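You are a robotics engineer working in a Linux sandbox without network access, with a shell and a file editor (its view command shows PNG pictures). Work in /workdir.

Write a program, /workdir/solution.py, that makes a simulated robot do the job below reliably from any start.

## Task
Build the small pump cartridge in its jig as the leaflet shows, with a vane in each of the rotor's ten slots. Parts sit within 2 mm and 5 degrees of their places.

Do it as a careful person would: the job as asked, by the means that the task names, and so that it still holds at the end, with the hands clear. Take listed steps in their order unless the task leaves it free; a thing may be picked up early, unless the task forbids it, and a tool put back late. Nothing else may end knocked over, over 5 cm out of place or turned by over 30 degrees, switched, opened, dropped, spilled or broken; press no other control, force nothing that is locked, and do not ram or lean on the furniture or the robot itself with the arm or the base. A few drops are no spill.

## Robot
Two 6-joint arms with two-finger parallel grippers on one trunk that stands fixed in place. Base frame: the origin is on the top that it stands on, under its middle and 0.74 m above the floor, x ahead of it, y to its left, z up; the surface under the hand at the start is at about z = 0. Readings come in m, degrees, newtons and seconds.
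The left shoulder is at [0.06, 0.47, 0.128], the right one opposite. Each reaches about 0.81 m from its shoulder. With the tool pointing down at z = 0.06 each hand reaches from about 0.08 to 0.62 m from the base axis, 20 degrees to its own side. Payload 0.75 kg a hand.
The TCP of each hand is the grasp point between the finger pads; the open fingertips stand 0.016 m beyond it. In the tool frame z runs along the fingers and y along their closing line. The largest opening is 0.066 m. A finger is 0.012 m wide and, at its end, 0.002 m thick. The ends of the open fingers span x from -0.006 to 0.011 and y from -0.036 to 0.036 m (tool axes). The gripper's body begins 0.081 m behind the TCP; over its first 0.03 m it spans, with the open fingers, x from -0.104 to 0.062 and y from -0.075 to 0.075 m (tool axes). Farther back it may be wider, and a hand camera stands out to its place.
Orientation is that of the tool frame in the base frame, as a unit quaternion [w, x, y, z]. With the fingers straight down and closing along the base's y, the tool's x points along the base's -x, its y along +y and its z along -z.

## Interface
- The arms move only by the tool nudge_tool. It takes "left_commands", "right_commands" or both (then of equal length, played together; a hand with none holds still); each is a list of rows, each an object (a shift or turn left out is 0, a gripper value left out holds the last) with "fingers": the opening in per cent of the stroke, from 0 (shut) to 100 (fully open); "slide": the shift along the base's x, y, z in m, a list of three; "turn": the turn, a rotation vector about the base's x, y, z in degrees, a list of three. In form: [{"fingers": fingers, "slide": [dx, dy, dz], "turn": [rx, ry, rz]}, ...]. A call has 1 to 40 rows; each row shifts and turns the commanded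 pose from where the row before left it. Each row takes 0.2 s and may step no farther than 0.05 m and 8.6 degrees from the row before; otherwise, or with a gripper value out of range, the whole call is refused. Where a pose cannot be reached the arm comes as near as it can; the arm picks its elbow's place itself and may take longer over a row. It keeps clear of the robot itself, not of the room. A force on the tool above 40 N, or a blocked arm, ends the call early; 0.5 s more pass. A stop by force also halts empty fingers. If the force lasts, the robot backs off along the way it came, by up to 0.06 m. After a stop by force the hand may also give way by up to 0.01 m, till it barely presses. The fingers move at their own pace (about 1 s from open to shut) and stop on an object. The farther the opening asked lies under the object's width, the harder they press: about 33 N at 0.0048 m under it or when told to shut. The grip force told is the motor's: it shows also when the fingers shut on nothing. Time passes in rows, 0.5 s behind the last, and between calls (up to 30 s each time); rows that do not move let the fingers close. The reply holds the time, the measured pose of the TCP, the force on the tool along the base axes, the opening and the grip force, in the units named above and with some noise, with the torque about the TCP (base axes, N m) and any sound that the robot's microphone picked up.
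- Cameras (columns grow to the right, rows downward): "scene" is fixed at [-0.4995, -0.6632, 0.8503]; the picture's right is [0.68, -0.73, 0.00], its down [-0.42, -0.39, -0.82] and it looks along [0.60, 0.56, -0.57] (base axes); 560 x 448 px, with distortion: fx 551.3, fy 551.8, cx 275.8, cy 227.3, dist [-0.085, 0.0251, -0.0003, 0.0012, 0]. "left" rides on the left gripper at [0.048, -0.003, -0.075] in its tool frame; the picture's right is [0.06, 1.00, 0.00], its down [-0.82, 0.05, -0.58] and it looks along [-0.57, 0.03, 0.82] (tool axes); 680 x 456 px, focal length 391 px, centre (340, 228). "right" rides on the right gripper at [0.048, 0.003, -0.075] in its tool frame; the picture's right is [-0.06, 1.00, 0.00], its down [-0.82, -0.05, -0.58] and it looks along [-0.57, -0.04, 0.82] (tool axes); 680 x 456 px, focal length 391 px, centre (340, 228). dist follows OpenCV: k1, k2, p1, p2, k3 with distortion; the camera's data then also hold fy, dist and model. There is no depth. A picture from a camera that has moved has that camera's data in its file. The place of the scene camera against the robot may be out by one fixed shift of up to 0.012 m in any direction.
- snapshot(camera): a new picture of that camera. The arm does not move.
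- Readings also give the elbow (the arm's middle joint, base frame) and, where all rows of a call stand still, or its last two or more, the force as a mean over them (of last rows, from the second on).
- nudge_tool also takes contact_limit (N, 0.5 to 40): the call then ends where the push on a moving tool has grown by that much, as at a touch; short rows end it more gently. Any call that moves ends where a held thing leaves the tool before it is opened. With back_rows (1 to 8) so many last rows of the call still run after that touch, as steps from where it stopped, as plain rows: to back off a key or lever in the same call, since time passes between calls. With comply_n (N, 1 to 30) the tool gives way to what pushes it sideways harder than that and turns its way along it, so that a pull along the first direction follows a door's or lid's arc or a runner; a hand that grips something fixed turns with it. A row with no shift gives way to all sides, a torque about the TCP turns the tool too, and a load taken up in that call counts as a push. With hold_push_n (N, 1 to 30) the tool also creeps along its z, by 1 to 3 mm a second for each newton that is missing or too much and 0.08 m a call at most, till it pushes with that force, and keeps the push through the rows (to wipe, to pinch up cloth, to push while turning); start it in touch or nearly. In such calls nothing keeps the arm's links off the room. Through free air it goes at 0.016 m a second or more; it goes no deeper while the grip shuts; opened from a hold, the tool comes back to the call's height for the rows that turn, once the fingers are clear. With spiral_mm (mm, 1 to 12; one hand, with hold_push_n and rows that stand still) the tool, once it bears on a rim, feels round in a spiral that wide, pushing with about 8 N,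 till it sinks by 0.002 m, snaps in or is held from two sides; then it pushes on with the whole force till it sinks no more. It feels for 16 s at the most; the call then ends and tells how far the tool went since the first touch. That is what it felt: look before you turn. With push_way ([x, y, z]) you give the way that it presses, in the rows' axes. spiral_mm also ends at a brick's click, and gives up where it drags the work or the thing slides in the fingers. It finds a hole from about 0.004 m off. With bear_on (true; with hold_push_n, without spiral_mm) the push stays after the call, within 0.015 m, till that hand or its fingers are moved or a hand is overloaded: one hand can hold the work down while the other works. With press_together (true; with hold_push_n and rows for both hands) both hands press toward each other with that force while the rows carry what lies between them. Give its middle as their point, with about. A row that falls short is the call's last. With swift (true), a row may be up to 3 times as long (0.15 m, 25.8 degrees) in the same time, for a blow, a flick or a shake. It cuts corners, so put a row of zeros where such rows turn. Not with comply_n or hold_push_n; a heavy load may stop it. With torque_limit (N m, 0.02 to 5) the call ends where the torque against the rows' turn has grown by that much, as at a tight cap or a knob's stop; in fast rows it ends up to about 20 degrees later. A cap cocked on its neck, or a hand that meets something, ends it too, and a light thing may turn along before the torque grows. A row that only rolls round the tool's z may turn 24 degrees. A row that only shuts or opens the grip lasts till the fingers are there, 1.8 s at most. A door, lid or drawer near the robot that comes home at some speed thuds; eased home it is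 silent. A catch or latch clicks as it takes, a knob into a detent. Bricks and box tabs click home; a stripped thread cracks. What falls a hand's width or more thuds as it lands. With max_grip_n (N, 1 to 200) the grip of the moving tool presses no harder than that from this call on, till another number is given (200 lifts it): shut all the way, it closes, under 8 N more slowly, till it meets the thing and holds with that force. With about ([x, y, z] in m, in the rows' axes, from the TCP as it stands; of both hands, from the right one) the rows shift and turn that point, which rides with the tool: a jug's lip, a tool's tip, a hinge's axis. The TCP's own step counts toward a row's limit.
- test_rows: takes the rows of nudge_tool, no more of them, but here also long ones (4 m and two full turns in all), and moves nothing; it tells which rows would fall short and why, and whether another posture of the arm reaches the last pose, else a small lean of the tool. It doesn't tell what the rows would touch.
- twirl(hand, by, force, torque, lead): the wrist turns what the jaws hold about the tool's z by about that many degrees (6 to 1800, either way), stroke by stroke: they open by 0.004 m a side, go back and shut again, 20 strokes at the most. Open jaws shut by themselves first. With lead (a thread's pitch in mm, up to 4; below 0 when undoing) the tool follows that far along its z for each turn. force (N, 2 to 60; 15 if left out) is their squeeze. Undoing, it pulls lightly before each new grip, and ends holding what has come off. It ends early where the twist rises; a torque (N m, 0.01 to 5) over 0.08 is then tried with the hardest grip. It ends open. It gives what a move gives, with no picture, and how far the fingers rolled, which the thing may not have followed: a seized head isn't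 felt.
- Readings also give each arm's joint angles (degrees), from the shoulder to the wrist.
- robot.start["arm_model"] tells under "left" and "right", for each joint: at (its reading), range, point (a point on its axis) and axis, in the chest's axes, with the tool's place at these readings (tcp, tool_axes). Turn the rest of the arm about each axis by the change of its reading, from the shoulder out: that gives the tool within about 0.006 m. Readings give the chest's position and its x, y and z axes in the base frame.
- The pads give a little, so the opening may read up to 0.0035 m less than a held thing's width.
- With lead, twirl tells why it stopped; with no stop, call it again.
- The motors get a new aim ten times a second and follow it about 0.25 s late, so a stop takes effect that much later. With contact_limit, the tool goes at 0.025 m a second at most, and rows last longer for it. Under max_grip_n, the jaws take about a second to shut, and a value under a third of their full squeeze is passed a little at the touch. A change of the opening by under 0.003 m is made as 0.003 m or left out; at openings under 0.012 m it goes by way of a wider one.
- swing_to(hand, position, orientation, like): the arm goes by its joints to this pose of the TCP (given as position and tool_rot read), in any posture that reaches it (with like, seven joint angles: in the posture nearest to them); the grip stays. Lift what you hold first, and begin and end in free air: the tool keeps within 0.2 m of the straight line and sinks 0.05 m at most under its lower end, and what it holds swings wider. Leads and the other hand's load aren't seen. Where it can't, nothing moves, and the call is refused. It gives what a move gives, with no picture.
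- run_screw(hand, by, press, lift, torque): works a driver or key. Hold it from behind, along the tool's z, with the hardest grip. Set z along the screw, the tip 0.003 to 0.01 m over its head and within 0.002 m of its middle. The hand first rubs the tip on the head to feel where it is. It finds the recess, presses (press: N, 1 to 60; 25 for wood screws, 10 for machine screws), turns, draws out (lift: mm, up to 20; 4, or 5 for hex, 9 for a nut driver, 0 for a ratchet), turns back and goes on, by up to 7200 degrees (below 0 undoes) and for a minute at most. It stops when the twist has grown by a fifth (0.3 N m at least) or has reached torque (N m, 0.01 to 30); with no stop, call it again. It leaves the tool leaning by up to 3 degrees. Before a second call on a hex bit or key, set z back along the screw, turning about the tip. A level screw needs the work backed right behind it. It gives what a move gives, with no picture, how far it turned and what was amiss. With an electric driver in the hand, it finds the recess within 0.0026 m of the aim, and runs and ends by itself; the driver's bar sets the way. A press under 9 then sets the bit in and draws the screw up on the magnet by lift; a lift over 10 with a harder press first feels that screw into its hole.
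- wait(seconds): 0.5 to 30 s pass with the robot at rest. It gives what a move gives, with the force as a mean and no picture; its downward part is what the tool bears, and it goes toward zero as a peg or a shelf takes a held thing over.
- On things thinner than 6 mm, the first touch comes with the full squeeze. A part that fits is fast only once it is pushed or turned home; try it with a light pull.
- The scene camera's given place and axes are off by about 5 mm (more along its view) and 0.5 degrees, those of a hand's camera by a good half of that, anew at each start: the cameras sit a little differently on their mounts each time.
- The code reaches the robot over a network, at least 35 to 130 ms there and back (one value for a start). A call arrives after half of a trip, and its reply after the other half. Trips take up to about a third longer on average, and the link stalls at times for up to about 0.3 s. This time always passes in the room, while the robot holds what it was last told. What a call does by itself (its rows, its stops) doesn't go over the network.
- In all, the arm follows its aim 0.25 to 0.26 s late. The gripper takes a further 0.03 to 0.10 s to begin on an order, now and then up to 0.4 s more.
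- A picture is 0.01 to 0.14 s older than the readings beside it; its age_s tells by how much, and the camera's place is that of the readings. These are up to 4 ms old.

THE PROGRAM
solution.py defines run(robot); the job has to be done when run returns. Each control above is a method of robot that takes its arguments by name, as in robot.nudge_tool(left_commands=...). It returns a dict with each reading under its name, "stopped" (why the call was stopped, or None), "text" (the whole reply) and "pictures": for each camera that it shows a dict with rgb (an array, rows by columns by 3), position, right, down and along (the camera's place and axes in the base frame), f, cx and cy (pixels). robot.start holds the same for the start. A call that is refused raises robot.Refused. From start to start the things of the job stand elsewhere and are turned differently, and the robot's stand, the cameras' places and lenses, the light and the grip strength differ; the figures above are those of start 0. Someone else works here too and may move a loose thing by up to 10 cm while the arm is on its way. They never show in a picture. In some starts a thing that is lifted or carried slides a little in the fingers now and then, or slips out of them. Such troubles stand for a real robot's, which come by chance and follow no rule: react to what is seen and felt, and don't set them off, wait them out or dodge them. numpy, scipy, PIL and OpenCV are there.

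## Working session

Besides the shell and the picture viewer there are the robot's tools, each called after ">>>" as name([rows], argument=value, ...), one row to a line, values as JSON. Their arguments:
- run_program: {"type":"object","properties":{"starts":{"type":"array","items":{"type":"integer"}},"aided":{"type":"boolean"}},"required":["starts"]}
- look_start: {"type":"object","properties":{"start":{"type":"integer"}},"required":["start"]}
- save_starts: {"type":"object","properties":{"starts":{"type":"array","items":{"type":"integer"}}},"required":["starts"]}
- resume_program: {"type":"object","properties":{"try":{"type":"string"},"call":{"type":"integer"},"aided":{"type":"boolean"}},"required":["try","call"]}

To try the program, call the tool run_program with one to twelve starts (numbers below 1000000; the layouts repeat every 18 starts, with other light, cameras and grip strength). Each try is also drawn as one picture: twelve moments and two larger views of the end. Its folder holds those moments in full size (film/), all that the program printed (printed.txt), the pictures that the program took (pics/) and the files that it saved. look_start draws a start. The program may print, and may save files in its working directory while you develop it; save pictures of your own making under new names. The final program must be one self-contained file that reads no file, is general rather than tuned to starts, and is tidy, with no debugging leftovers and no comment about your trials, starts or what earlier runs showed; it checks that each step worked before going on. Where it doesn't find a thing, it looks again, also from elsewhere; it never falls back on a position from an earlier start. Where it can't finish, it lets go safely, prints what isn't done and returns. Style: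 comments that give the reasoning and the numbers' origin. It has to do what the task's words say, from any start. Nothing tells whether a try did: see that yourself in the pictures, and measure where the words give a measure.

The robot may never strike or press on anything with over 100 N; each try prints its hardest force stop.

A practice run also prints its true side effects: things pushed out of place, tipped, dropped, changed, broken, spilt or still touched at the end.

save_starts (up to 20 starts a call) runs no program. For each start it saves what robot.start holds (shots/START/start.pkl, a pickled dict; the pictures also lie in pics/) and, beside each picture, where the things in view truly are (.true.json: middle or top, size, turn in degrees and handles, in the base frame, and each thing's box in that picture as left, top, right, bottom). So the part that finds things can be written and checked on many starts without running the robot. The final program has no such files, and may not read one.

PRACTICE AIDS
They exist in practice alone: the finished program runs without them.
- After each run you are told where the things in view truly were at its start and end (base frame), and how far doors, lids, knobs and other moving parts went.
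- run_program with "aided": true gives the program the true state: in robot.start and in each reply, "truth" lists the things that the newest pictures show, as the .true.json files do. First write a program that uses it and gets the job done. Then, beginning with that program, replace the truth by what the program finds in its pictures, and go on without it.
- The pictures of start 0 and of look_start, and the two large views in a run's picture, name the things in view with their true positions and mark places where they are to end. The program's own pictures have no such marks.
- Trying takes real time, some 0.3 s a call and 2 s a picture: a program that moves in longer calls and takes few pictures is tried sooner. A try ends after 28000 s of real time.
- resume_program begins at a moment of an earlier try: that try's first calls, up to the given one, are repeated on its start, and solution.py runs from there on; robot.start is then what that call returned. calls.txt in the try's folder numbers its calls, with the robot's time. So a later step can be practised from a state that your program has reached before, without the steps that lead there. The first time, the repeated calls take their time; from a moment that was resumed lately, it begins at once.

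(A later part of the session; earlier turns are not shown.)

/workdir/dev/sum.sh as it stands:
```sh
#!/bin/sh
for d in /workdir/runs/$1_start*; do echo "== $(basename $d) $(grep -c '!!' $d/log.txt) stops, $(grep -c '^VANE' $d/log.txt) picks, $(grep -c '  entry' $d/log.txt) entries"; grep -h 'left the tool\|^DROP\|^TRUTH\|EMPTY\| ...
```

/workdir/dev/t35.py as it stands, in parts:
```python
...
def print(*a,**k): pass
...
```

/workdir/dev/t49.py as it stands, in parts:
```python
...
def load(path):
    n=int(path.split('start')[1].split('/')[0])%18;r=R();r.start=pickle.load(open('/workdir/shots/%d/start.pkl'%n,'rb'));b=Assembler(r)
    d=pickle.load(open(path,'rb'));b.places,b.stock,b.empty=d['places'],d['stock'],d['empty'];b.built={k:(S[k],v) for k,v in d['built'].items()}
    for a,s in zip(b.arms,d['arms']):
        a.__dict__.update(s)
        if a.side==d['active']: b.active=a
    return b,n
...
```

```bash
cd /workdir && cat src/c_vision.py; cat dev/show.py; sh dev/sum.sh 057 | grep -v '^TRUTH\|^STRAY\|^STATION\|^TRIM' | cut -c1-130 | head -150
```

```text
# ---------------------------------------------------------------- finding things in a picture

Sighting = namedtuple("Sighting", "pose score seen")   # score: how well the edges agree, 0 to 1
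# How many pixels to each side a fit looks for an edge, round by round; WIDE may start 4 mm off.
NARROW, WIDE = (6, 4, 3, 2, 2), (16, 12, 8, 6, 4, 3, 2, 2)


def best_of(shape, sightings):
    """One that is mostly hidden counts for less."""
    return max(sightings, key=lambda s: s.score * min(1.0, s.seen / (0.4 * len(shape.edges))),
               default=Sighting(None, 0.0, 0))


def has_room(shape, T, others):
    """Whether a thing could lie so, rather than in the bench or in other bodies."""
    core = apply(T, shape.edges[:, :3] * [0.97, 0.97, 0.6] + UP * 0.2 * shape.faces[-1])
    return core[:, 2].min() > -5 and all(other.solid(apply(inv(place), core)).mean() < 0.2 for other, place in others)


class View:
    """A picture from a hand's camera, with the pose of that camera."""

    def __init__(self, picture, tool, mount, opening):
        self.rgb = picture["rgb"].astype(np.float32)
        self.smooth = cv2.GaussianBlur(self.rgb, (0, 0), 0.7)
        self.focal = picture["f"]
        self.middle = np.array([picture["cx"], picture["cy"]]) - 0.5
        self.size = np.array(self.rgb.shape[1::-1])
        self.tool, self.mount = tool, mount
        self.free = np.ones(self.rgb.shape[:2], np.uint8)
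        if opening is not None:
            self.mask_fingers(opening)

    @property
    def camera(self):
        return self.tool @ self.mount

    def foreseen(self, tool):
        """The same view from another pose of the tool, to tell what would be seen from there."""
        view = copy.copy(self)
        view.tool = tool
        return view

    def mask_fingers(self, opening):
        """Each finger hides a wedge, and its carriage all that lies beside and below that."""
        for side in (-1, 1):
            corners = finger_corners(opening, side)
            outline = self.project(apply(self.tool, corners))
            root = outline[-2] + 1.9 * (outline[-1] - outline[-2])
            outward = 900 * unit(self.project(apply(self.tool, corners[-1] + [0, side, 0])) - outline[-1])
            polygon = np.vstack([outline[1] + 3 * (outline[0] - outline[1]), outline[1:-1], root,
                                 root + outward, root + outward + [0, 900]])
            cv2.fillPoly(self.free, [np.round(polygon).astype(np.int32)], 0)
        self.free = cv2.erode(self.free, np.ones((5, 5), np.uint8))

    def without_rims(self, names, bodies):
        """The same view, blind within 5 pixels of the outer edges of the bodies with these names."""
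        view = copy.copy(self)
        view.free = self.free.copy()
        for shape, T in bodies:
            if shape.name in names:
                T = self.fit(shape, T, [5, 5, 3, 0.5, 0.5, 3], bodies, WIDE).pose
                points, pixels, _, _ = self.outline(shape, T, bodies)
                for pixel in pixels[~shape.solid(points * [1.1, 1.1, 0] + UP)]:
                    cv2.circle(view.free, np.round(pixel).astype(int).tolist(), 5, 0, -1)
        return view

    def project(self, points):
        local = apply(inv(self.camera), points)
        return local[..., :2] / np.maximum(local[..., 2:], 1.0) * self.focal + self.middle

    def shows(self, pixels, border=3):
        inside = ((pixels > border) & (pixels < self.size - 1 - border)).all(-1)
        column, row = np.moveaxis(np.clip(pixels, 0, self.size - 1).astype(int), -1, 0)
        return inside & (self.free[row, column] > 0)

    def colours(self, pixels, picture=None):
        pixels = pixels.astype(np.float32)
        return cv2.remap(self.smooth if picture is None else picture, pixels[..., 0], pixels[..., 1],
                         cv2.INTER_CUBIC, borderMode=cv2.BORDER_REPLICATE)

    def unhidden(self, points, bodies):
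        """Which points have a clear line to the camera past the bodies (shape, pose)."""
        ways = unit(self.camera[:3, 3] - points)
        clear = self.shows(self.project(points))
        for shape, T in bodies:
            first = np.maximum(((apply(T, UP * 20) - points) * ways).sum(1) - 55, 0)
            rays = points[:, None] + (first[:, None] + np.r_[1.2, 2, 3, 4.5, 6:110:2])[..., None] * ways[:, None]
            clear[clear] = ~shape.solid(apply(inv(T), rays[clear])).any(1)
        return clear

    def outline(self, shape, T, others=()):
        """The edge samples that should be seen: their points in the thing's frame, their
        pixels, the direction to their left in the picture and their dark side."""
        edges = [shape.edges]
        eye = apply(inv(T), self.camera[:3, 3])
        for x, y, radius, low, high in shape.posts:
            way = eye[:2] - (x, y)
            spread = np.degrees(np.arccos(min(1.0, radius / norm(way))))
            for angle in bearing(way) + np.array([-spread, spread]):
                foot = polar(radius, angle) + (x, y, 0)
                edges.append(line(foot + UP * low, foot + UP * high, spacing=3))
        edges = np.vstack(edges)
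        edges = edges[self.unhidden(apply(T, edges[:, :3]), [(shape, T), *others])]
        pixels = self.project(apply(T, edges[:, :3]))
        along = unit(self.project(apply(T, edges[:, :3] + 0.1 * edges[:, 3:6])) - pixels)
        return edges[:, :3], pixels, along[:, ::-1] * [1, -1], edges[:, 6]

    def nearest_edges(self, pixels, normals, dark, reach):
        """Offset and contrast of the best edge within reach pixels across each sample."""
        across = np.arange(-reach - 1, reach + 1.01, 0.5)
        spots = pixels[:, None] + across[:, None] * normals[:, None]
        colours = self.colours(spots)
        slope = colours[:, 2:] - colours[:, :-2]
        contrast = np.linalg.norm(slope, axis=2) * (slope.sum(2) * dark[:, None] <= 0)
        before, here, after = contrast[:, :-2], contrast[:, 1:-1], contrast[:, 2:]
        across = across[2:-2]
        peaks = (here >= before) & (here >= after) & self.shows(spots[:, 2:-2], 1)
        merit = np.sqrt(here) * peaks * np.exp(-0.5 * (across / (0.8 * reach)) ** 2)
        best = np.arange(len(pixels)), merit.argmax(1)
        bend = np.minimum(before[best] - 2 * here[best] + after[best], -1e-6)
        offset = across[best[1]] + 0.5 * np.clip(0.5 * (before[best] - after[best]) / bend, -0.5, 0.5)
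        return offset, here[best] * (merit[best] > 0)

    def agreement(self, pixels, normals, dark):
        """The share of samples that lie on an edge of their own direction, less those across one."""
        offset, contrast = self.nearest_edges(pixels, normals, dark, 2.5)
        spots = pixels + offset[:, None] * normals
        along = normals[:, ::-1] * [1, -1]
        sides = self.colours(spots[:, None] + 0.5 * np.stack([along, -along], 1))
        lengthwise = ((sides[:, 0] - sides[:, 1]) ** 2).sum(1)
        straight = (contrast ** 2 - lengthwise) / (contrast ** 2 + lengthwise + 25)
        return float(np.mean(straight * np.exp(-0.5 * offset ** 2)))

    def fit(self, shape, guess, slack, others=(), reaches=NARROW):
        """Pulls a thing's outline onto the picture's edges. slack holds how far the pose may
        lie from the guess: along and about the guess's own x, y and z."""
        T = guess
        stiffness = 1.0 / np.square(slack)
        for reach in reaches:
            points, pixels, normals, dark = self.outline(shape, T, others)
            if len(points) < 12:
                return Sighting(T, 0.0, 0)
            offset, contrast = self.nearest_edges(pixels, normals, dark, reach)
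            found = pixels + offset[:, None] * normals
            trust = np.clip((contrast - 4) / 20, 0, 1)

            def misses(twist):
                return ((self.project(apply(guess @ nudged(np.eye(4), twist), points)) - found) * normals).sum(1)
            twist = twist_to(np.eye(4), inv(guess) @ T)
            miss = misses(twist)
            slopes = np.column_stack([(misses(twist + step) - miss) / 0.01 for step in 0.01 * np.eye(6)])
            change = np.zeros(6)
            for scale in (reach / 2, reach / 4, reach / 5):
                weighted = slopes.T * (trust / (1 + ((miss + slopes @ change) / scale) ** 2))
                change = -np.linalg.solve(weighted @ slopes + np.diag(stiffness), weighted @ miss + stiffness * twist)
            T = guess @ nudged(np.eye(4), twist + change)
        points, pixels, normals, dark = self.outline(shape, T, others)
        if len(points) < 12:
            return Sighting(T, 0.0, 0)
        return Sighting(T, self.agreement(pixels, normals, dark), len(points))

    def edge_directions(self, frame, z, grid):
        """The picture as seen from straight above on one plane, reduced to the direction of
        its edges: a complex number of twice that angle, so that either polarity counts."""
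        x, y = np.meshgrid(grid, grid)
        pixels = self.project(apply(frame, np.dstack([x, y, np.full(x.shape, z)])))
        distance = norm(apply(frame, UP * z) - self.camera[:3, 3])
        blurred = cv2.GaussianBlur(self.rgb, (0, 0), max(0.6, 0.45 * (grid[1] - grid[0]) * self.focal / distance))
        plan = self.colours(pixels, blurred)
        slope = (cv2.Sobel(plan, -1, 1, 0) + 1j * cv2.Sobel(plan, -1, 0, 1)) / 8
        shown = cv2.erode(self.shows(pixels).astype(np.uint8), np.ones((3, 3), np.uint8))
        return (slope ** 2).sum(2) / ((abs(slope) ** 2).sum(2) + 40) * shown

    def search(self, shape, frame, radius, yaws, count=1, cell=1.2):
        """The likeliest poses, each with its merit, of a thing that stands on the frame's plane
        within radius of its origin, by correlating edge directions."""
        half = int((radius + np.hypot(*shape.edges[:, :2].T).max()) / cell) + 2
        size = cv2.getOptimalDFTSize(2 * half)
        grid = (np.arange(size) - half) * cell
        spectra = [np.fft.fft2(self.edge_directions(frame, z, grid)) for z in shape.faces]
        eye, scores = apply(inv(frame), self.camera[:3, 3]), []
        for yaw in yaws:
            total = 0
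            for z, spectrum in zip(shape.faces, spectra):
                edges = moved(shape.edges[abs(shape.edges[:, 2] - z) <= shape.layer], level((0, 0, 0), yaw))
                kernel = np.zeros((size, size), np.complex64)
                column, row = np.round(edges[:, :2].T / cell).astype(int)
                ways = edges[:, 3:5] - edges[:, 5:6] * eye[:2] / (eye[2] - z)   # a rising edge runs away from the eye
                np.add.at(kernel, (row, column), -(unit(ways) @ [1, 1j]) ** 2)
                total = total + spectrum * np.fft.fft2(kernel).conj()
            scores.append(np.fft.ifft2(total).real)
        best, best_yaw = np.max(scores, 0), np.argmax(scores, 0)
        best[np.hypot(*np.meshgrid(grid, grid)) > radius] = 0
        poses = []
        for _ in range(count):
            row, column = np.unravel_index(best.argmax(), best.shape)
            poses.append((best[row, column], frame @ level((grid[column], grid[row], 0), yaws[best_yaw[row, column]])))
            best[np.hypot(*np.meshgrid(grid - grid[column], grid - grid[row])) < 12] = 0
        return poses

    def find(self, shape, frame, radius, slack, yaw_range=180, others=(), count=1, cell=1.2, reaches=NARROW):
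        """Search, then fit; the best sighting."""
        reach = min(yaw_range, shape.period / 2)
        yaws = np.linspace(-reach, reach, 2 * int(reach / 3.5) + 1)
        return best_of(shape, [self.fit(shape, guess, slack, others, reaches)
                               for _, guess in self.search(shape, frame, radius, yaws, count, cell)])

    def find_askew(self, shape, centre, radius, heights, others):
        """Finds a round part that may lie on something or lean on it. Its circles alone
        pick the likely heights and tilts; only for those is its turn searched."""
        circles = shape._replace(edges=repeated([shape.edges], np.arange(12) * shape.period / 12))
        tilts = [polar(tilt, 360 * i / count) for tilt, count in ((0, 1), (9, 6), (18, 10), (28, 14), (40, 16))
                 for i in range(count)]
        guesses = [guess for height in heights for tilt in tilts
                   for guess in self.search(circles, pose((*centre[:2], height), rot(tilt)), radius, [0], 2, 2.0)]
        picked = []
        for _, guess in sorted(guesses, key=lambda pair: -pair[0]):
            # Seen edge-on, the top would pass for any straight line.
            facing = unit(self.camera[:3, 3] - apply(guess, UP * shape.faces[-1])) @ guess[:3, 2]
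            if len(picked) < 20 and facing > 0.35 and has_room(shape, guess, others):
                picked += [guess] * (sum(norm((guess - T)[:3, 3]) < 20 for T in picked) < 5)
        sightings = [self.find(shape, T, 4, [10, 10, 15, 10, 10, 10], others=others) for T in picked]
        return best_of(shape, [s for s in sightings if has_room(shape, s.pose, others)])
"""show.py cols scale [box] run:n,n,n run:n ... (n with r suffix: raw)"""
from lib import *
cols=int(sys.argv[1]);sc=float(sys.argv[2]);ims=[];box=(0,0,680,456)
for a in sys.argv[3:]:
    if ':' not in a: box=tuple(map(int,a.split(',')));continue
    run,ns=a.split(':')
    for n in ns.split(','):
        raw=n.endswith('r');n=int(n.rstrip('r'));v=view(run,n);F=[] if raw else fits(run,n)
        im=overlay(v,[f[3] if len(f)>3 else f[:2] for f in F],sc,box);cv2.putText(im,str(n),(4,16),0,.55,(255,0,255),2);ims.append(im)
mont(ims,cols,'/workdir/pics/m1.png')
== 057_start1 16 stops, 11 picks, 14 entries
 1  !! t76.9 left stopped in row 8 (left hand): the held thing left the tool; the commanded pose is now the measured one {} (466.7
 1 The rotor: it slipped out of the fingers.
 1 EMPTY 10
 1 STATION right (-90, 1, array([20.5 , 22.28, 24.85, 37.82, 53.46, 16.88, 19.13, 24.22, 29.17, 38.09]))
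 1 DROP vane (208.8 29.4 152.2) jig (263.1 55.0 0.2)
 1 The vanes: it slipped out of the fingers.
 1 TRUTH [([183.0, 26.0, 1.0], 143.0, 90, 3)]
 1 STRAY? 0 (175.9 29.1 0.2 y53.6 t0.0) 0.7338126790303173
 1 FOUND (0, '(175.9 29.1 0.2 y53.6 t0.0)') views 54 56 cpu 1
 1 EMPTY 5
 1 STATION right (-90, 1, array([20.47, 21.98, 24.83, 33.15, 50.01, 17.04, 19.17, 22.95, 29.4 , 37.41]))
 1 DROP vane (200.2 50.2 153.6) jig (263.2 54.9 0.1)
 1 The vanes: it slipped out of the fingers.
 1 TRUTH [([183.0, 26.0, 1.0], 143.0, 90, 3), ([205.0, 9.0, 1.0], 1.0, 90, 3)]
 1 STRAY? 0 (176.0 29.2 0.1 y53.6 t0.0) 0.734604677343594
 1 FOUND (0, '(176.0 29.2 0.1 y53.6 t0.0)') views 72 74 cpu 1
 1 EMPTY 3
 1 STATION right (-90, 1, array([20.44, 21.09, 24.75, 30.64, 51.07, 17.01, 18.13, 19.87, 28.05, 34.32]))
 1 EMPTY 2
 1 STRAY? 0 (197.8 12.5 0.4 y91.9 t0.0) 0.6985333535120893
 1 FOUND (0, '(197.8 12.5 0.4 y91.9 t0.0)') views 89 91 cpu 1
 1 RESCUE left True (197.8 12.5 0.4 y-88.1 t0.0) 833.2170276498875 9 90 31.473721456920345
 1 CLEAR right (300.0 -120.0 0.4 y-90.0 t0.0) 13.14154033153287 25.166762544503534 34
 1 The vanes: stopped in row 6 (right hand): the force on the tool passed its limit at 40 N (the readings are from after the stop)
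 1 STRAY? 0 (197.7 12.6 0.3 y92.3 t0.0) 0.7443957640502568
 1 FOUND (0, '(197.7 12.6 0.3 y92.3 t0.0)') views 96 98 cpu 1
 1 RESCUE left True (197.7 12.6 0.3 y-87.7 t0.0) 829.3911439682981 9 90 31.06870792830944
 1 CLEAR right (300.0 -120.0 0.4 y-90.0 t0.0) 12.580983990721023 25.49645855132862 34
 1 The vanes: stopped in row 2 (right hand): the force on the tool passed its limit at 41 N (the readings are from after the stop)
 1 STRAY? 0 (197.7 13.1 0.4 y92.3 t0.0) 0.7180190966822237
 1 FOUND (0, '(197.7 13.1 0.4 y92.3 t0.0)') views 103 105 cpu 1
 1 RESCUE left True (197.7 13.1 0.4 y-87.7 t0.0) 832.975509351054 9 90 30.297148954097192
 1 CLEAR right (300.0 -120.0 0.4 y-90.0 t0.0) 13.242810898487079 25.276525287105933 34
 1 The vanes: stopped in row 6 (right hand): the force on the tool passed its limit at 40 N (the readings are from after the stop)
 1 STRAY? 0 (197.9 12.5 0.3 y92.2 t0.0) 0.7519624131727153
 1 FOUND (0, '(197.9 12.5 0.3 y92.2 t0.0)') views 110 112 cpu 1
 1 RESCUE left True (197.9 12.5 0.3 y-87.8 t0.0) 832.5401095364575 9 90 31.250837852759222
 1 CLEAR right (300.0 -120.0 0.4 y-90.0 t0.0) 12.6234299509098 25.476976862489373 34
 1 The vanes: stopped in row 6 (right hand): the force on the tool passed its limit at 40 N (the readings are from after the stop)
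 1 STRAY? 0 (197.5 12.7 0.4 y92.2 t0.0) 0.7479500796975183
 1 FOUND (0, '(197.5 12.7 0.4 y92.2 t0.0)') views 116 118 cpu 1
 1 RESCUE left True (197.5 12.7 0.4 y-87.8 t0.0) 828.7016215573418 9 90 31.56279776364932
 1 CLEAR right (300.0 -120.0 0.4 y-90.0 t0.0) 13.078250790612962 24.360103674112253 34
 1 The vanes: stopped in row 3 (right hand): the force on the tool passed its limit at 44 N (the readings are from after the stop)
 1 STRAY? 0 (197.9 12.6 0.3 y92.0 t0.0) 0.7701088960047564
 1 FOUND (0, '(197.9 12.6 0.3 y92.0 t0.0)') views 123 125 cpu 1
 1 RESCUE left True (197.9 12.6 0.3 y-88.0 t0.0) 836.1498483598435 9 90 30.54056039961313
 1 CLEAR right (300.0 -120.0 0.4 y-90.0 t0.0) 13.219764371434088 25.13496859939754 34
 1 The vanes: stopped in row 3 (right hand): the force on the tool passed its limit at 40 N (the readings are from after the stop)
 1 STRAY? 0 (176.4 29.4 0.4 y53.7 t0.0) 0.715429053569625
 1 FOUND (0, '(176.4 29.4 0.4 y53.7 t0.0)') views 130 132 cpu 1
 1 RESCUE left True (176.4 29.4 0.4 y-126.3 t0.0) 839.4752298993591 9 90 30.637143381736273
 1 CLEAR left (180.0 200.0 0.4 y-0.0 t0.0) 12.978678548416243 15.461235009630812 10
 1 TRUTH [([178.0, 193.0, 1.0], -91.0, 90, 3), ([205.0, 9.0, 1.0], 1.0, 90, 3)]
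 1 STRAY? 0 (179.8 195.0 1.5 y-0.1 t0.0) 0.8672963611363519
 1 FOUND (0, '(179.8 195.0 1.5 y-0.1 t0.0)') views 135 137 cpu 1
 1 RESCUE left True (179.8 195.0 1.5 y179.9 t0.0) 1.9166444660819582 9 90 32.358601648113364
 1 TRUTH [([140.0, 44.0, 42.0], 177.0, 180, 34), ([205.0, 9.0, 1.0], 1.0, 90, 3)]
 1 TRUTH [([151.0, 40.0, 21.0], 176.0, 180, 34), ([205.0, 9.0, 1.0], 1.0, 90, 3)]
 1 EMPTY 2
 1 STATION right (-90, 1, array([20.56, 21.2 , 24.94, 30.42, 52.9 , 16.99, 17.84, 19.92, 27.66, 33.32]))
 1 TRUTH [([281.0, 26.0, 49.0], 116.0, 180, 34), ([205.0, 9.0, 1.0], 1.0, 90, 3)]
 1 EMPTY 1
 1 STRAY? 0 (208.9 12.2 1.4 y91.9 t0.0) 0.7515694861698179
 1 FOUND (0, '(208.9 12.2 1.4 y91.9 t0.0)') views 155 161 cpu 35
 1 RESCUE left True (208.9 12.2 1.4 y-88.1 t0.0) 799.2494608691376 9 90 28.261230282239936
 1 CLEAR left (220.0 240.0 1.4 y-90.0 t0.0) 10.939233992409068 24.456744342960683 34
 1 The vanes: stopped in row 6 (left hand): the force on the tool passed its limit at 42 N (the readings are from after the stop);
 1 TRUTH [([279.0, 24.0, 49.0], 110.0, 180, 34), ([205.0, 9.0, 1.0], 1.0, 90, 3)]
 1 STRAY? 0 (209.2 12.1 1.4 y92.8 t0.0) 0.7163267667084008
 1 FOUND (0, '(209.2 12.1 1.4 y92.8 t0.0)') views 166 168 cpu 2
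 1 RESCUE left True (209.2 12.1 1.4 y-87.2 t0.0) 836.310112179237 9 90 20.952607458670208
 1 CLEAR left (220.0 240.0 1.4 y-90.0 t0.0) 10.764491738452417 24.329697318702372 34
 1 The vanes: stopped in row 5 (left hand): the force on the tool passed its limit at 44 N (the readings are from after the stop);
 1 STRAY? 0 (209.0 12.0 1.4 y91.8 t0.0) 0.6991289054761569
 1 FOUND (0, '(209.0 12.0 1.4 y91.8 t0.0)') views 172 174 cpu 1
 1 RESCUE left True (209.0 12.0 1.4 y-88.2 t0.0) 834.9353460435228 9 90 20.811856197417217
 1 CLEAR left (220.0 240.0 1.4 y-90.0 t0.0) 10.8307536240992 24.31893258199157 34
 1 The vanes: stopped in row 6 (left hand): the force on the tool passed its limit at 45 N (the readings are from after the stop);
 1 STRAY? 0 (209.1 12.2 1.4 y91.9 t0.0) 0.7295296590336523
 1 FOUND (0, '(209.1 12.2 1.4 y91.9 t0.0)') views 178 180 cpu 2
 1 RESCUE left True (209.1 12.2 1.4 y-88.1 t0.0) 839.4551581837526 9 90 20.802683980548867
 1 CLEAR left (220.0 240.0 1.4 y-90.0 t0.0) 10.810745466771934 24.305527273456924 34
 1 The vanes: stopped in row 6 (left hand): the force on the tool passed its limit at 41 N (the readings are from after the stop);
 1 STRAY? 0 (208.8 12.4 1.4 y91.9 t0.0) 0.7146503674374253
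 1 FOUND (0, '(208.8 12.4 1.4 y91.9 t0.0)') views 184 186 cpu 2
 1 RESCUE left True (208.8 12.4 1.4 y-88.1 t0.0) 833.8038400300496 9 90 20.8058167557685
 1 CLEAR left (220.0 240.0 1.4 y-90.0 t0.0) 10.808313608565026 24.314738182578463 34
 1 The vanes: stopped in row 6 (left hand): the force on the tool passed its limit at 41 N (the readings are from after the stop);
 1 TRUTH [([277.0, 24.0, 49.0], 106.0, 180, 34), ([205.0, 9.0, 1.0], 1.0, 90, 3)]
 1 STRAY? 0 (208.8 12.2 1.4 y91.9 t0.0) 0.7035558693372479
 1 FOUND (0, '(208.8 12.2 1.4 y91.9 t0.0)') views 190 192 cpu 1
 1 RESCUE left True (208.8 12.2 1.4 y-88.1 t0.0) 831.8131812726589 9 90 20.792108095300698
 1 CLEAR left (220.0 240.0 1.4 y-90.0 t0.0) 10.812451048198248 24.31606305428161 34
 1 The vanes: stopped in row 6 (left hand): the force on the tool passed its limit at 44 N (the readings are from after the stop);
 1 STRAY? 0 (209.0 12.1 1.4 y93.0 t0.0) 0.6949530720327277
 1 FOUND (0, '(209.0 12.1 1.4 y93.0 t0.0)') views 196 198 cpu 2
 1 RESCUE left True (209.0 12.1 1.4 y-87.0 t0.0) 828.5192337918644 9 90 20.786380620211652
 1 CLEAR left (220.0 240.0 1.4 y-90.0 t0.0) 10.810174689088216 24.289599138935593 34
 1 The vanes: it is no longer where it was.
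 1 STRAY? 0 (209.1 12.1 1.4 y92.5 t0.0) 0.7339031938303853
 1 FOUND (0, '(209.1 12.1 1.4 y92.5 t0.0)') views 202 204 cpu 1
 1 RESCUE left True (209.1 12.1 1.4 y-87.5 t0.0) 833.4071058107439 9 90 21.201125018625476
 1 CLEAR left (220.0 240.0 1.4 y-90.0 t0.0) 10.913101325893486 24.440868769645824 34
 1 The vanes: stopped in row 5 (left hand): the force on the tool passed its limit at 45 N (the readings are from after the stop);
 1 Not done: the vanes, the cover, setting the plate square, as 1 of the slots could not be filled.
 1 DONE time 2175.7 194.003038203
== 057_start12 2 stops, 12 picks, 16 entries
 1 EMPTY 10
 1 STATION right (-100, 1, array([30.31, 29.75, 29.12, 28.45, 27.84, 29.93, 29.38, 28.79, 28.13, 27.61]))
 1 DROP vane (215.1 -104.6 150.1) jig (266.9 149.7 -0.3)
 1 The vanes: it slipped out of the fingers.
 1 TRUTH [([126.0, -93.0, 1.0], 179.0, 90, 3)]
 1 STRAY? 0 (123.4 -93.2 -0.3 y87.6 t0.1) 0.7288895544510954
 1 FOUND (0, '(123.4 -93.2 -0.3 y87.6 t0.0)') views 58 60 cpu 1
 1 EMPTY 4
 1 STATION right (-100, 1, array([30.34, 29.79, 29.19, 28.58, 28.17, 29.96, 29.42, 28.84, 28.28, 27.97]))
 1 DROP vane (210.7 -112.5 157.6) jig (267.1 149.7 -0.3)
 1 The vanes: it slipped out of the fingers.
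 1 TRUTH [([126.0, -93.0, 1.0], 179.0, 90, 3), ([299.0, -189.0, 1.0], -114.0, 90, 3)]
 1 STRAY? 0 (123.2 -93.1 -0.3 y88.4 t0.1) 0.7600745775085943
 1 FOUND (0, '(123.2 -93.1 -0.3 y88.4 t0.0)') views 74 76 cpu 1
 1 EMPTY 3
 1 STATION right (-100, 1, array([30.26, 29.7 , 29.11, 28.49, 28.07, 29.88, 29.34, 28.76, 28.2 , 27.87]))
 1 EMPTY 2
 1 STRAY? 0 (122.1 -91.1 -0.7 y88.2 t0.0) 0.6949812916319881
 1 FOUND (0, '(122.1 -91.1 -0.7 y88.2 t0.0)') views 92 94 cpu 1
 1 RESCUE right True (122.1 -91.1 -0.7 y88.2 t0.0) inf 7 -90 11.309753003666124
 1 CLEAR right (140.0 -200.0 -0.7 y135.0 t0.0) 6.387587971265718 2.407257314377282 34
 1  !! t982.8 right stopped in row 4 (right hand): the held thing left the tool; the commanded pose is now the measured one {} (12
 1 The vanes: it slipped out of the fingers.
 1 TRUTH [([125.0, -90.0, 1.0], 178.0, 90, 3), ([299.0, -189.0, 1.0], -114.0, 90, 3)]
 1 STRAY? 0 (121.7 -87.6 -0.7 y87.6 t0.0) 0.7872166588149262
 1 FOUND (0, '(121.7 -87.6 -0.7 y87.6 t0.0)') views 99 101 cpu 1
 1 RESCUE right True (121.7 -87.6 -0.7 y87.6 t0.0) inf 7 -90 9.801097166296097
 1 CLEAR right (140.0 -200.0 -0.7 y135.0 t0.0) 8.20039418201231 4.237209598468091 34
 1 TRUTH [([145.0, -198.0, 1.0], -133.0, 90, 3), ([299.0, -189.0, 1.0], -114.0, 90, 3)]
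 1 STRAY? 0 (143.0 -197.4 -0.7 y137.7 t0.0) 0.6927184476114785
 1 FOUND (0, '(143.0 -197.4 -0.7 y137.7 t0.0)') views 104 106 cpu 1
 1 RESCUE right True (143.0 -197.4 -0.7 y137.7 t0.0) 5.956339240790924 7 -90 10.902088531095904
 1 TRUTH [([256.0, -101.0, 41.0], -32.0, 180, 34), ([299.0, -189.0, 1.0], -114.0, 90, 3)]
 1 TRUTH [([258.0, -100.0, 21.0], -32.0, 180, 34), ([299.0, -189.0, 1.0], -114.0, 90, 3)]
 1 EMPTY 2
 1 STATION right (-100, 1, array([30.27, 29.71, 29.12, 28.51, 28.11, 29.89, 29.35, 28.76, 28.21, 27.91]))
 1 TRUTH [([283.0, 126.0, 49.0], -64.0, 180, 34), ([299.0, -189.0, 1.0], -114.0, 90, 3)]
 1 EMPTY 1
 1 STRAY? 0 (296.5 -188.6 -0.8 y155.6 t0.0) 0.7538652040396578
 1 FOUND (0, '(296.5 -188.6 -0.8 y155.6 t0.0)') views 124 126 cpu 1
 1 RESCUE left True (296.5 -188.6 -0.8 y155.6 t0.0) inf 2 90 11.497044504069319
```

```bash
cd /workdir && grep -n 'RESCUE\|^held\|  entry\|  sink\|^The vanes\|fit vane' runs/057_start7/log.txt | awk -F: '$1>0' | sed -n '/RESCUE/,$p' | cut -c1-140 | head -60; echo; grep -n 'RESCUE\|^held\|  entry\|  sink\|^The vanes\|fit vane' runs/057_start15/log.txt | sed -n '/RESCUE/,$p' | cut -c1-140 | head -20
```

```text
873:RESCUE left True (234.8 42.0 0.5 y-71.9 t0.0) 562.8446267265099 0 90 52.95947812302624
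880:  sink 16.4 16.4 (263.9 280.0 30.2) [-3.1  3.3  1.5]
881:  sink 11.8 9.4 (266.5 277.4 25.6) [-1.1  0.6  2. ]
882:  sink 8.2 4.8 (267.6 276.5 22.0) [ 1.  -0.6  4.3]
883:  sink 4.8 1.2 (267.7 276.1 18.6) [ 1.  -1.   4.2]
884:  sink 2.3 -2.2 (267.7 276.2 16.1) [-1.1  1.7  8.9]
885:  sink 2.1 -4.5 (268.4 275.4 15.9) [-1.4  1.2 18.3]
889:RESCUE left True (265.3 274.3 0.5 y-179.7 t0.0) 6.007902150381922 0 90 45.14656104494206
896: v119 fit vane (99.8 -1.6 28.8 y65.1 t1.1) sc 0.47 n54
897:held 0 [-0.   -0.12  0.    0.23 -0.   -0.01]
899:  entry [-0.49  0.07  1.53  0.01 -0.17  0.05]
900:  sink 12.2 5.0 (92.1 6.1 45.0) [-0.9  1.   9. ]
902: v120 fit vane (85.9 -5.0 20.7 y64.9 t0.6) sc 0.27 n54
903:held 0 [-0.01 -0.01  0.   -0.01 -0.01 -0.  ]
905:  entry [ 0.24  0.3   3.17 -0.01  0.13 -0.18]
906:  sink 11.7 5.0 (91.5 5.2 43.8) [ 0.7 -2.   7.4]
908: v121 fit vane (84.7 -4.6 21.2 y64.2 t0.4) sc 0.27 n54
909:held -2.5 [ 0.    0.   -0.   -0.01  0.    0.01]
911:  entry [ 1.23 -0.27  2.91 -0.02 -0.01  0.11]
912:  sink 11.3 5.0 (93.9 10.5 43.6) [0.4 0.4 6.8]
914: v122 fit vane (86.5 -1.2 23.4 y63.9 t0.1) sc 0.38 n54
915:held 2.5 [-0.01  0.    0.   -0.03 -0.01  0.01]
917:  entry [-0.39 -0.43  2.71 -0.07 -0.   -0.16]
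918:  sink 10.4 5.0 (91.9 6.2 42.6) [ 0.1 -0.9  6.3]
919:  sink 9.6 3.4 (91.4 5.8 41.9) [-0.6 -0.3  8.5]
921: v123 fit vane (87.7 -2.8 21.6 y64.1 t0.5) sc 0.16 n54
922:held 0 [-0.    0.01  0.   -0.08 -0.01  0.  ]
924:  entry [-0.39 -0.01  4.42 -0.25 -0.07  0.07]
925:  sink 10.2 5.0 (92.5 9.0 41.7) [-0.2 -0.4  7. ]
926:  sink 9.0 3.2 (92.0 8.3 40.5) [-0.8  0.   7.2]
927:  sink 8.6 2.0 (92.0 7.9 40.2) [-0.1  0.1  8.2]
928: v124 fit vane (85.9 -2.9 20.5 y64.4 t0.5) sc 0.09 n54
929:held -5.5 [-0.    0.02 -0.   -0.07 -0.    0.01]
931:  entry [ 0.3   0.32  3.45 -0.02 -0.22  0.12]
932:  sink 7.5 5.0 (95.9 13.8 38.8) [-1.8 -0.4  5.8]
933:  sink 5.1 0.5 (94.9 12.3 36.4) [-0.9 -1.7  7.8]
934:  sink 2.5 -1.9 (94.8 12.2 33.8) [ 0.2 -2.5  6.2]
935:  sink 0.9 -4.4 (94.6 11.9 32.2) [ 1.  -4.2  6.2]
939: v126 fit vane (100.7 1.5 5.6 y-25.2 t0.9) sc -0.15 n32
940: v126 fit vane (100.5 1.3 5.6 y-25.4 t3.4) sc -0.09 n45
941: v126 fit vane (100.4 1.0 5.5 y-25.6 t4.7) sc -0.27 n32
942: v126 fit vane (112.9 28.0 5.9 y-25.7 t0.9) sc 0.01 n76
943: v126 fit vane (113.8 28.7 5.9 y-25.0 t3.5) sc -0.03 n76
944: v126 fit vane (113.3 28.3 5.9 y-25.4 t4.7) sc 0.02 n77
945: v126 fit vane (126.6 55.7 6.3 y-25.1 t0.9) sc -0.01 n76
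946: v126 fit vane (126.6 55.7 6.2 y-25.4 t3.4) sc -0.01 n76
947: v126 fit vane (126.3 55.6 6.3 y-25.4 t4.7) sc -0.02 n76
948: v126 fit vane (139.3 82.7 6.6 y-25.5 t0.9) sc 0.00 n76
949: v126 fit vane (139.3 82.7 6.6 y-25.5 t3.4) sc -0.00 n76
950: v126 fit vane (139.3 82.7 6.6 y-25.5 t4.7) sc 0.01 n76
951: v126 fit vane (152.3 109.8 7.0 y-25.2 t0.9) sc -0.00 n76
952: v126 fit vane (152.4 109.9 6.9 y-25.2 t3.5) sc -0.02 n76
953: v126 fit vane (151.9 109.7 7.0 y-25.6 t4.7) sc -0.03 n76
954: v126 fit vane (134.5 -15.3 5.2 y-25.0 t0.9) sc 0.12 n79
955: v126 fit vane (134.5 -15.3 5.2 y-25.6 t3.3) sc 0.03 n79
956: v126 fit vane (134.8 -15.1 5.2 y-25.8 t4.7) sc 0.05 n77
957: v126 fit vane (147.3 11.9 5.5 y-25.7 t0.9) sc 0.01 n79
958: v126 fit vane (147.7 12.1 5.5 y-25.4 t3.4) sc 0.02 n78
959: v126 fit vane (147.7 12.1 5.5 y-25.2 t4.7) sc 0.04 n77
960: v126 fit vane (161.0 39.4 5.9 y-25.1 t0.9) sc 0.01 n77

536:RESCUE right True (434.5 -214.4 1.4 y142.8 t0.0) 122.60724650314715 1 90 16.303674393934415
544:  sink 17.6 17.6 (332.9 -313.4 34.3) [ 6.1  4.8 -1.4]
545:  sink 16.1 10.6 (334.1 -312.0 32.8) [0.7 0.8 3.6]
546:  sink 14.2 9.1 (334.1 -312.0 30.9) [1.3 0.9 4.4]
547:  sink 11.4 7.2 (333.7 -312.2 28.1) [-0.9 -0.5  2.7]
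548:  sink 9.7 4.4 (334.2 -311.5 26.4) [ 0.8 -0.4  3. ]
549:  sink 7.7 2.7 (334.3 -311.4 24.4) [0.1 1.9 3.8]
550:  sink 5.8 0.7 (334.3 -311.4 22.4) [-0.1  0.8  2.8]
551:  sink 3.8 -1.2 (333.9 -311.5 20.4) [1.3 0.4 3.7]
555:RESCUE right True (341.6 -317.8 1.4 y-44.9 t0.0) 5.900762727709939 1 90 14.358688375023704
564: v94 fit vane (351.3 -165.1 29.6 y108.5 t0.8) sc 0.49 n50
565:held 0 [-0.01 -0.08  0.    0.43 -0.   -0.  ]
568:The vanes: stopped in row 4 (right hand): the force on the tool passed its limit at 40 N (the readings are from after the stop); the com
569:  sink 20.0 20.0 (346.6 -151.8 59.6) [-1.6 -1.8 -0.1]
570:  sink 18.7 13.0 (347.9 -151.0 58.3) [0.1 0.5 1.5]
571:  sink 18.3 11.7 (348.8 -150.9 57.9) [-0.6 -1.9 11.4]
575: v96 fit vane (359.6 -193.4 4.9 y18.6 t0.4) sc 0.05 n67
576: v96 fit vane (359.9 -193.5 5.0 y18.5 t4.2) sc 0.11 n73
577: v96 fit vane (359.6 -194.1 4.9 y18.7 t4.1) sc 0.23 n52
578: v96 fit vane (349.7 -165.2 4.8 y18.3 t0.4) sc 0.13 n80
```

```bash
cd /workdir/dev && python3 show.py 4 2.2 250,130,430,330 057_start7:119r,119,120r,122r 057_start15:94r,94 057_start7:118r 057_start15:93r
```

```text
(no output)
```

View /workdir/pics/m1.png

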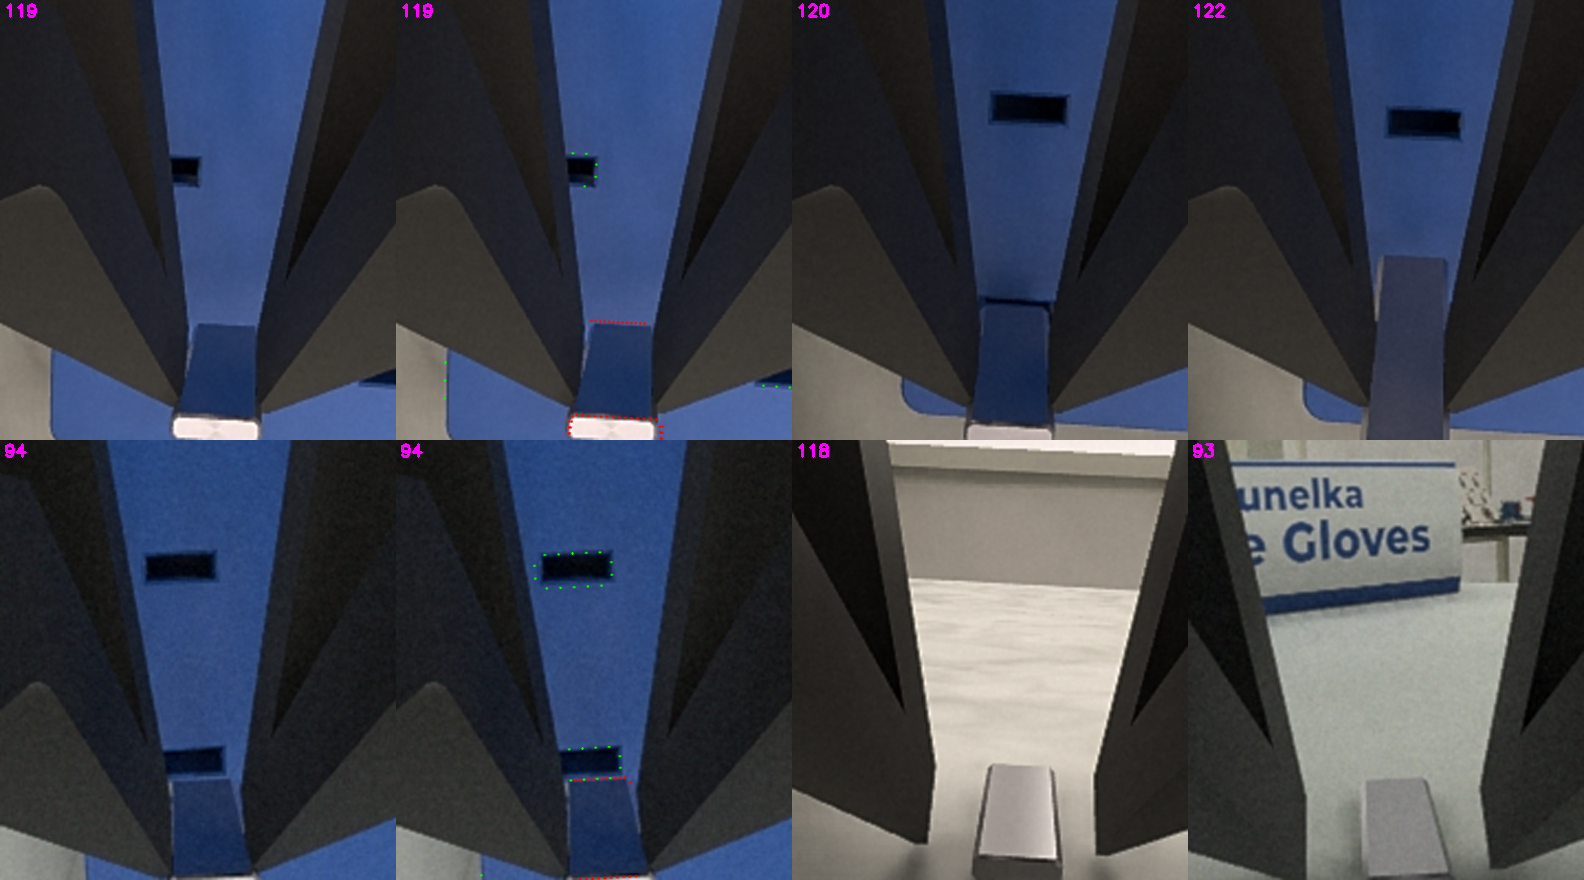

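```bash
cd /workdir && ls shots | head -30 | tr '\n' ' '; python3 - <<'E'
import json,glob,numpy as np
names=set()
for s in range(18):
    seen={}
    for f in glob.glob(f'shots/{s}/pics/*.true.json')+glob.glob(f'shots/{s}/*.true.json'):
        d=json.load(open(f))
        d=d if isinstance(d,list) else d.get('things',d)
        for t in d:
            if 'vane' in t['name'] and 'small' in t['name']: continue
            seen[t['name']]=t
    print(s,'; '.join('%s %s'%(n[:12],np.round(np.array(t.get('centre',t.get('top',[0,0,0])))*1000).astype(int).tolist()) for n,t in seen.items()))
E
```

```text
0 1 10 100 102 11 110 12 13 133 135 137 138 14 15 16 17 2 3 4 40 5 6 7 8 9 95 0 slotted roto [333, 179, 17]; small cam ri [122, 123, 17]; inlet cover [390, 47, 14]; outlet plate [270, 50, 41]; leaflet [573, 87, 133]; vane block [193, -118, 8]
1 slotted roto [461, 345, 17]; small cam ri [206, 384, 17]; inlet cover [397, 178, 14]; outlet plate [270, 50, 41]; leaflet [605, -26, 133]; vane block [129, -11, 8]
2 slotted roto [63, 178, 17]; small cam ri [438, 478, 17]; inlet cover [279, 340, 14]; vane block [308, -15, 8]; outlet plate [270, 150, 41]; leaflet [525, 127, 133]
3 slotted roto [201, 313, 17]; small cam ri [319, 413, 17]; inlet cover [349, 207, 14]; vane block [142, -4, 8]; outlet plate [220, 150, 41]; leaflet [544, 85, 133]
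4 slotted roto [412, -72, 17]; small cam ri [237, 174, 17]; inlet cover [396, 193, 14]; lid [620, 560, 153]; penetrating  [620, 560, 81]; vane block [198, -204, 8]; leaflet [589, -92, 133]
5 slotted roto [40, 198, 17]; small cam ri [302, 461, 17]; inlet cover [293, 291, 14]; outlet plate [270, 150, 41]; vane block [245, -80, 8]; leaflet [535, 79, 133]
6 slotted roto [291, 164, 17]; small cam ri [256, 321, 17]; inlet cover [421, 179, 14]; outlet plate [270, 50, 41]; leaflet [604, -55, 133]; vane block [148, -114, 8]; box of nitri [620, -480, 33]
7 slotted roto [146, 233, 17]; small cam ri [365, 338, 17]; inlet cover [388, 67, 14]; outlet plate [270, 150, 41]; vane block [140, 39, 8]; leaflet [560, 144, 133]
8 slotted roto [301, 160, 17]; small cam ri [135, 329, 17]; inlet cover [410, 244, 14]; outlet plate [270, 50, 41]; box of nitri [620, -480, 33]; vane block [160, -137, 8]; leaflet [534, -99, 133]
9 slotted roto [401, 178, 17]; small cam ri [341, 398, 17]; inlet cover [102, 220, 14]; outlet plate [270, 150, 41]; vane block [257, -91, 8]; leaflet [599, 46, 133]; box of nitri [620, -380, 33]
10 slotted roto [317, -75, 17]; small cam ri [65, 143, 17]; inlet cover [348, 115, 14]; lid [570, 510, 153]; penetrating  [570, 510, 81]; leaflet [515, -229, 133]; vane block [108, -229, 8]
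11 slotted roto [195, 345, 17]; small cam ri [302, 509, 17]; inlet cover [417, 143, 14]; vane block [235, -15, 8]; outlet plate [270, 150, 41]; leaflet [586, 65, 133]
12 slotted roto [263, 272, 17]; small cam ri [93, 148, 17]; inlet cover [387, 82, 14]; vane block [242, -86, 8]; outlet plate [270, 150, 41]; leaflet [584, 142, 133]
13 slotted roto [91, 81, 17]; small cam ri [251, 240, 17]; inlet cover [457, 316, 14]; outlet plate [270, 50, 41]; leaflet [496, -128, 133]; vane block [260, -174, 8]
14 slotted roto [348, 165, 17]; small cam ri [330, 306, 17]; inlet cover [50, 153, 14]; outlet plate [220, 100, 41]; vane block [231, -116, 8]; leaflet [554, 48, 133]; box of nitri [570, -430, 33]
15 slotted roto [128, 49, 17]; small cam ri [226, 189, 17]; inlet cover [414, 302, 14]; outlet plate [270, 50, 41]; vane block [353, -126, 8]; leaflet [548, -64, 133]; box of nitri [620, -480, 33]
16 slotted roto [309, 13, 17]; small cam ri [293, 378, 17]; inlet cover [260, 134, 14]; lid [520, 560, 153]; penetrating  [520, 560, 81]; box of nitri [520, -530, 33]
17 slotted roto [197, 288, 17]; small cam ri [127, 77, 17]; inlet cover [368, 197, 14]; outlet plate [270, 50, 41]; vane block [205, -136, 8]; leaflet [551, -22, 133]
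```

```bash
cd /workdir && ls runs/057_start15 | head -20 | tr '\n' ' '; ls runs/057_start15/film | head -20 | tr '\n' ' '; sed -n 552,572p runs/057_start15/log.txt | cut -c1-160; grep -n "^{" runs/057_start15/log.txt | head -2
```

```text
calls.txt film film.png fits.pkl log.txt moves.txt pics printed.txt ringed.pkl solution.py stray066.pkl stray083.pkl stray088.pkl stray097.pkl stray102.pkl stray111.pkl stray120.pkl stray127.pkl stray134.pkl stray141.pkl 00_0s.png 01_55s.png 02_105s.png 03_164s.png 04_263s.png 05_422s.png 06_582s.png 07_801s.png 08_994s.png 09_1227s.png 10_1439s.png 11_1771s.png TRUTH [([341.0, -310.0, 1.0], 46.0, 90, 3)]
STRAY? 0 (341.6 -317.8 1.4 y135.1 t0.0) 0.8240589864015324
FOUND (0, '(341.6 -317.8 1.4 y135.1 t0.0)') views 89 91 cpu 1
RESCUE right True (341.6 -317.8 1.4 y-44.9 t0.0) 5.900762727709939 1 90 14.358688375023704
 v92 find vane (339.6 -317.4 1.3 y-45.0 t0.1) sc 0.76 n141
  feel down 3.7 [0.4 2.1 3.4]
  feel down 1.6 [0.2 1.5 3.1]
  feel down -0.4 [-1.3  1.9  3.3]
  feel down -0.5 [-3.2  0.   9.8]
 v93 find vane (340.5 -317.5 0.8 y-45.0 t0.0) sc 0.70 n122
touched [-0.12  0.86 -0.01  0.09 -0.38  0.35] [-2.9  0.6 11.6]
TRUTH [([349.0, -158.0, 44.0], -160.0, 1, 34)]
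 v94 fit vane (351.3 -165.1 29.6 y108.5 t0.8) sc 0.49 n50
held 0 [-0.01 -0.08  0.    0.43 -0.   -0.  ]
 v94 find block (358.3 -131.0 0.2 y18.9 t0.7) sc 0.70 n105
 !! t1083.4 right stopped in row 4 (right hand): the force on the tool passed its limit at 40 N (the readings are from after the stop); the commanded pose is no
The vanes: stopped in row 4 (right hand): the force on the tool passed its limit at 40 N (the readings are from after the stop); the commanded pose is now the m
  sink 20.0 20.0 (346.6 -151.8 59.6) [-1.6 -1.8 -0.1]
  sink 18.7 13.0 (347.9 -151.0 58.3) [0.1 0.5 1.5]
  sink 18.3 11.7 (348.8 -150.9 57.9) [-0.6 -1.9 11.4]
TRUTH [([281.0, 41.0, 67.0], 142.0, 90, 3), ([339.0, -145.0, 17.0], -145.0, 90, 3)]
3:{'mast': '(0.0 0.0 0.0 y0.0 t0.0)', 'jig': '(273.4 56.1 1.7 y-2.3 t0.0)', 'ring': '(234.8 196.5 0.9 y55.2 t0.0)', 'cover': '(419.9 305.0 -0.1 y-79.1 t0.0)', 'rotor': '(124.5 55.4 -7.9 y16.3 t0.0)', 'block': '(335.3 -117.1 -6.0 y19.4 t0.0)'}
```

```bash
cd /workdir && grep -n 't10[78][0-9]\.' runs/057_start15/moves.txt | cut -c1-150; python3 - <<'E'
import pickle,numpy as np
v=pickle.load(open('runs/057_start15/v094.pkl','rb'));print(v['angles'],np.round(v['tool'],2))
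s=pickle.load(open('shots/15/start.pkl','rb'));print(s['arm_model']['right']['range'])
E
ls runs/057_start15/pics | sed -n '88,100p' | tr '\n' ' '
```

```text
514:514 t1071.7 r (349.4 -148.9 76.1) F[-0. -2.  1.] w8.4 g33 
515:515 t1073.6 r (346.8 -150.1 62.7) F[ 5.  8. -0.] w8.4 g33 sent 6 [-2.2 -0.3 -3.6  1.7 -1.5  1.9]  
516:516 t1075.0 r (346.7 -150.7 61.4) F[4. 4. 7.] w8.4 g33 sent 3 [-3.  -0.6 -9.9 -0.4  0.7 -0.1]  
517:517 t1075.8 r (346.5 -150.9 61.4) F[3. 1. 7.] w8.4 g33 sent 0   
518:518 t1077.4 r (347.6 -151.0 59.8) F[ 4.  1. 11.] w8.4 g33 sent 4 [-0.8 -0.8 -6.4  0.3 -1.2  0.4]  
519:519 t1079.0 r (348.2 -150.8 57.8) F[ 4. -2. 22.] w8.4 g33 sent 4 [ -4.6  -1.1 -13.3  -1.1   0.9  -0.2]  
520:520 t1080.5 r (347.8 -151.2 58.4) F[ 2. -6. 27.] w8.4 g33 sent 4 [-3.3 -1.9 -4.3 -1.6 -0.3 -0.2]  
521:521 t1082.1 r (346.4 -151.8 59.3) F[ -2. -14.  33.] w8.4 g33 sent 4 [-3.1 -0.3 -5.9 -1.   0.2 -0.1]  
522:522 t1083.4 r (346.6 -151.8 59.6) F[-2. -2. -0.] w8.4 g33 sent 4 [-1.   1.5 -7.4 -0.4  0.3  0.8]  
523:523 t1085.2 r (347.9 -151.0 58.3) F[0. 0. 2.] w8.4 g33 sent 5 [ 0.  0. -7.  0.  0.  0.]  
524:524 t1086.2 r (348.8 -150.9 57.9) F[-1. -2. 11.] w8.4 g33 sent 1 [ 0.   0.  -1.3  0.   0.   0. ]  
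525:525 t1087.3 r (349.6 -151.3 57.6) F[1. 0. 8.] w19.4 g0 sent 0  op19.4 
526:526 t1088.1 r (349.7 -151.3 57.6) F[1. 2. 8.] w19.4 g0 sent 0   
[ 61.7  39.2  73.8 -27.7  98.4 -43.5] [[ 2.3000e-01 -9.5000e-01  2.2000e-01  3.4648e+02]
 [-6.8000e-01 -3.2000e-01 -6.6000e-01 -1.5093e+02]
 [ 6.9000e-01  0.0000e+00 -7.2000e-01  6.1420e+01]
 [ 0.0000e+00  0.0000e+00  0.0000e+00  1.0000e+00]]
[[-175.0, 175.0], [-104.0, 70.0], [0.0, 0.0], [2.0, 178.0], [-175.0, 175.0], [-105.0, 126.0], [-175.0, 175.0]]
238_right.png 241_right.json 241_right.png 256_right.json 256_right.png 272_right.json 272_right.png 276_right.json 276_right.png 293_right.json 293_right.png 309_right.json 309_right.png 
```

```bash
cd /workdir && python3 - <<'E'
import cv2,numpy as np
ims=[cv2.imread('runs/057_start15/film/'+f) for f in ('08_994s.png','09_1227s.png')]
print([i.shape for i in ims])
cv2.imwrite('pics/m1.png',np.hstack([cv2.resize(i,None,fx=1.3,fy=1.3) for i in ims]))
E
```

```text
[(400, 640, 3), (400, 640, 3)]
```

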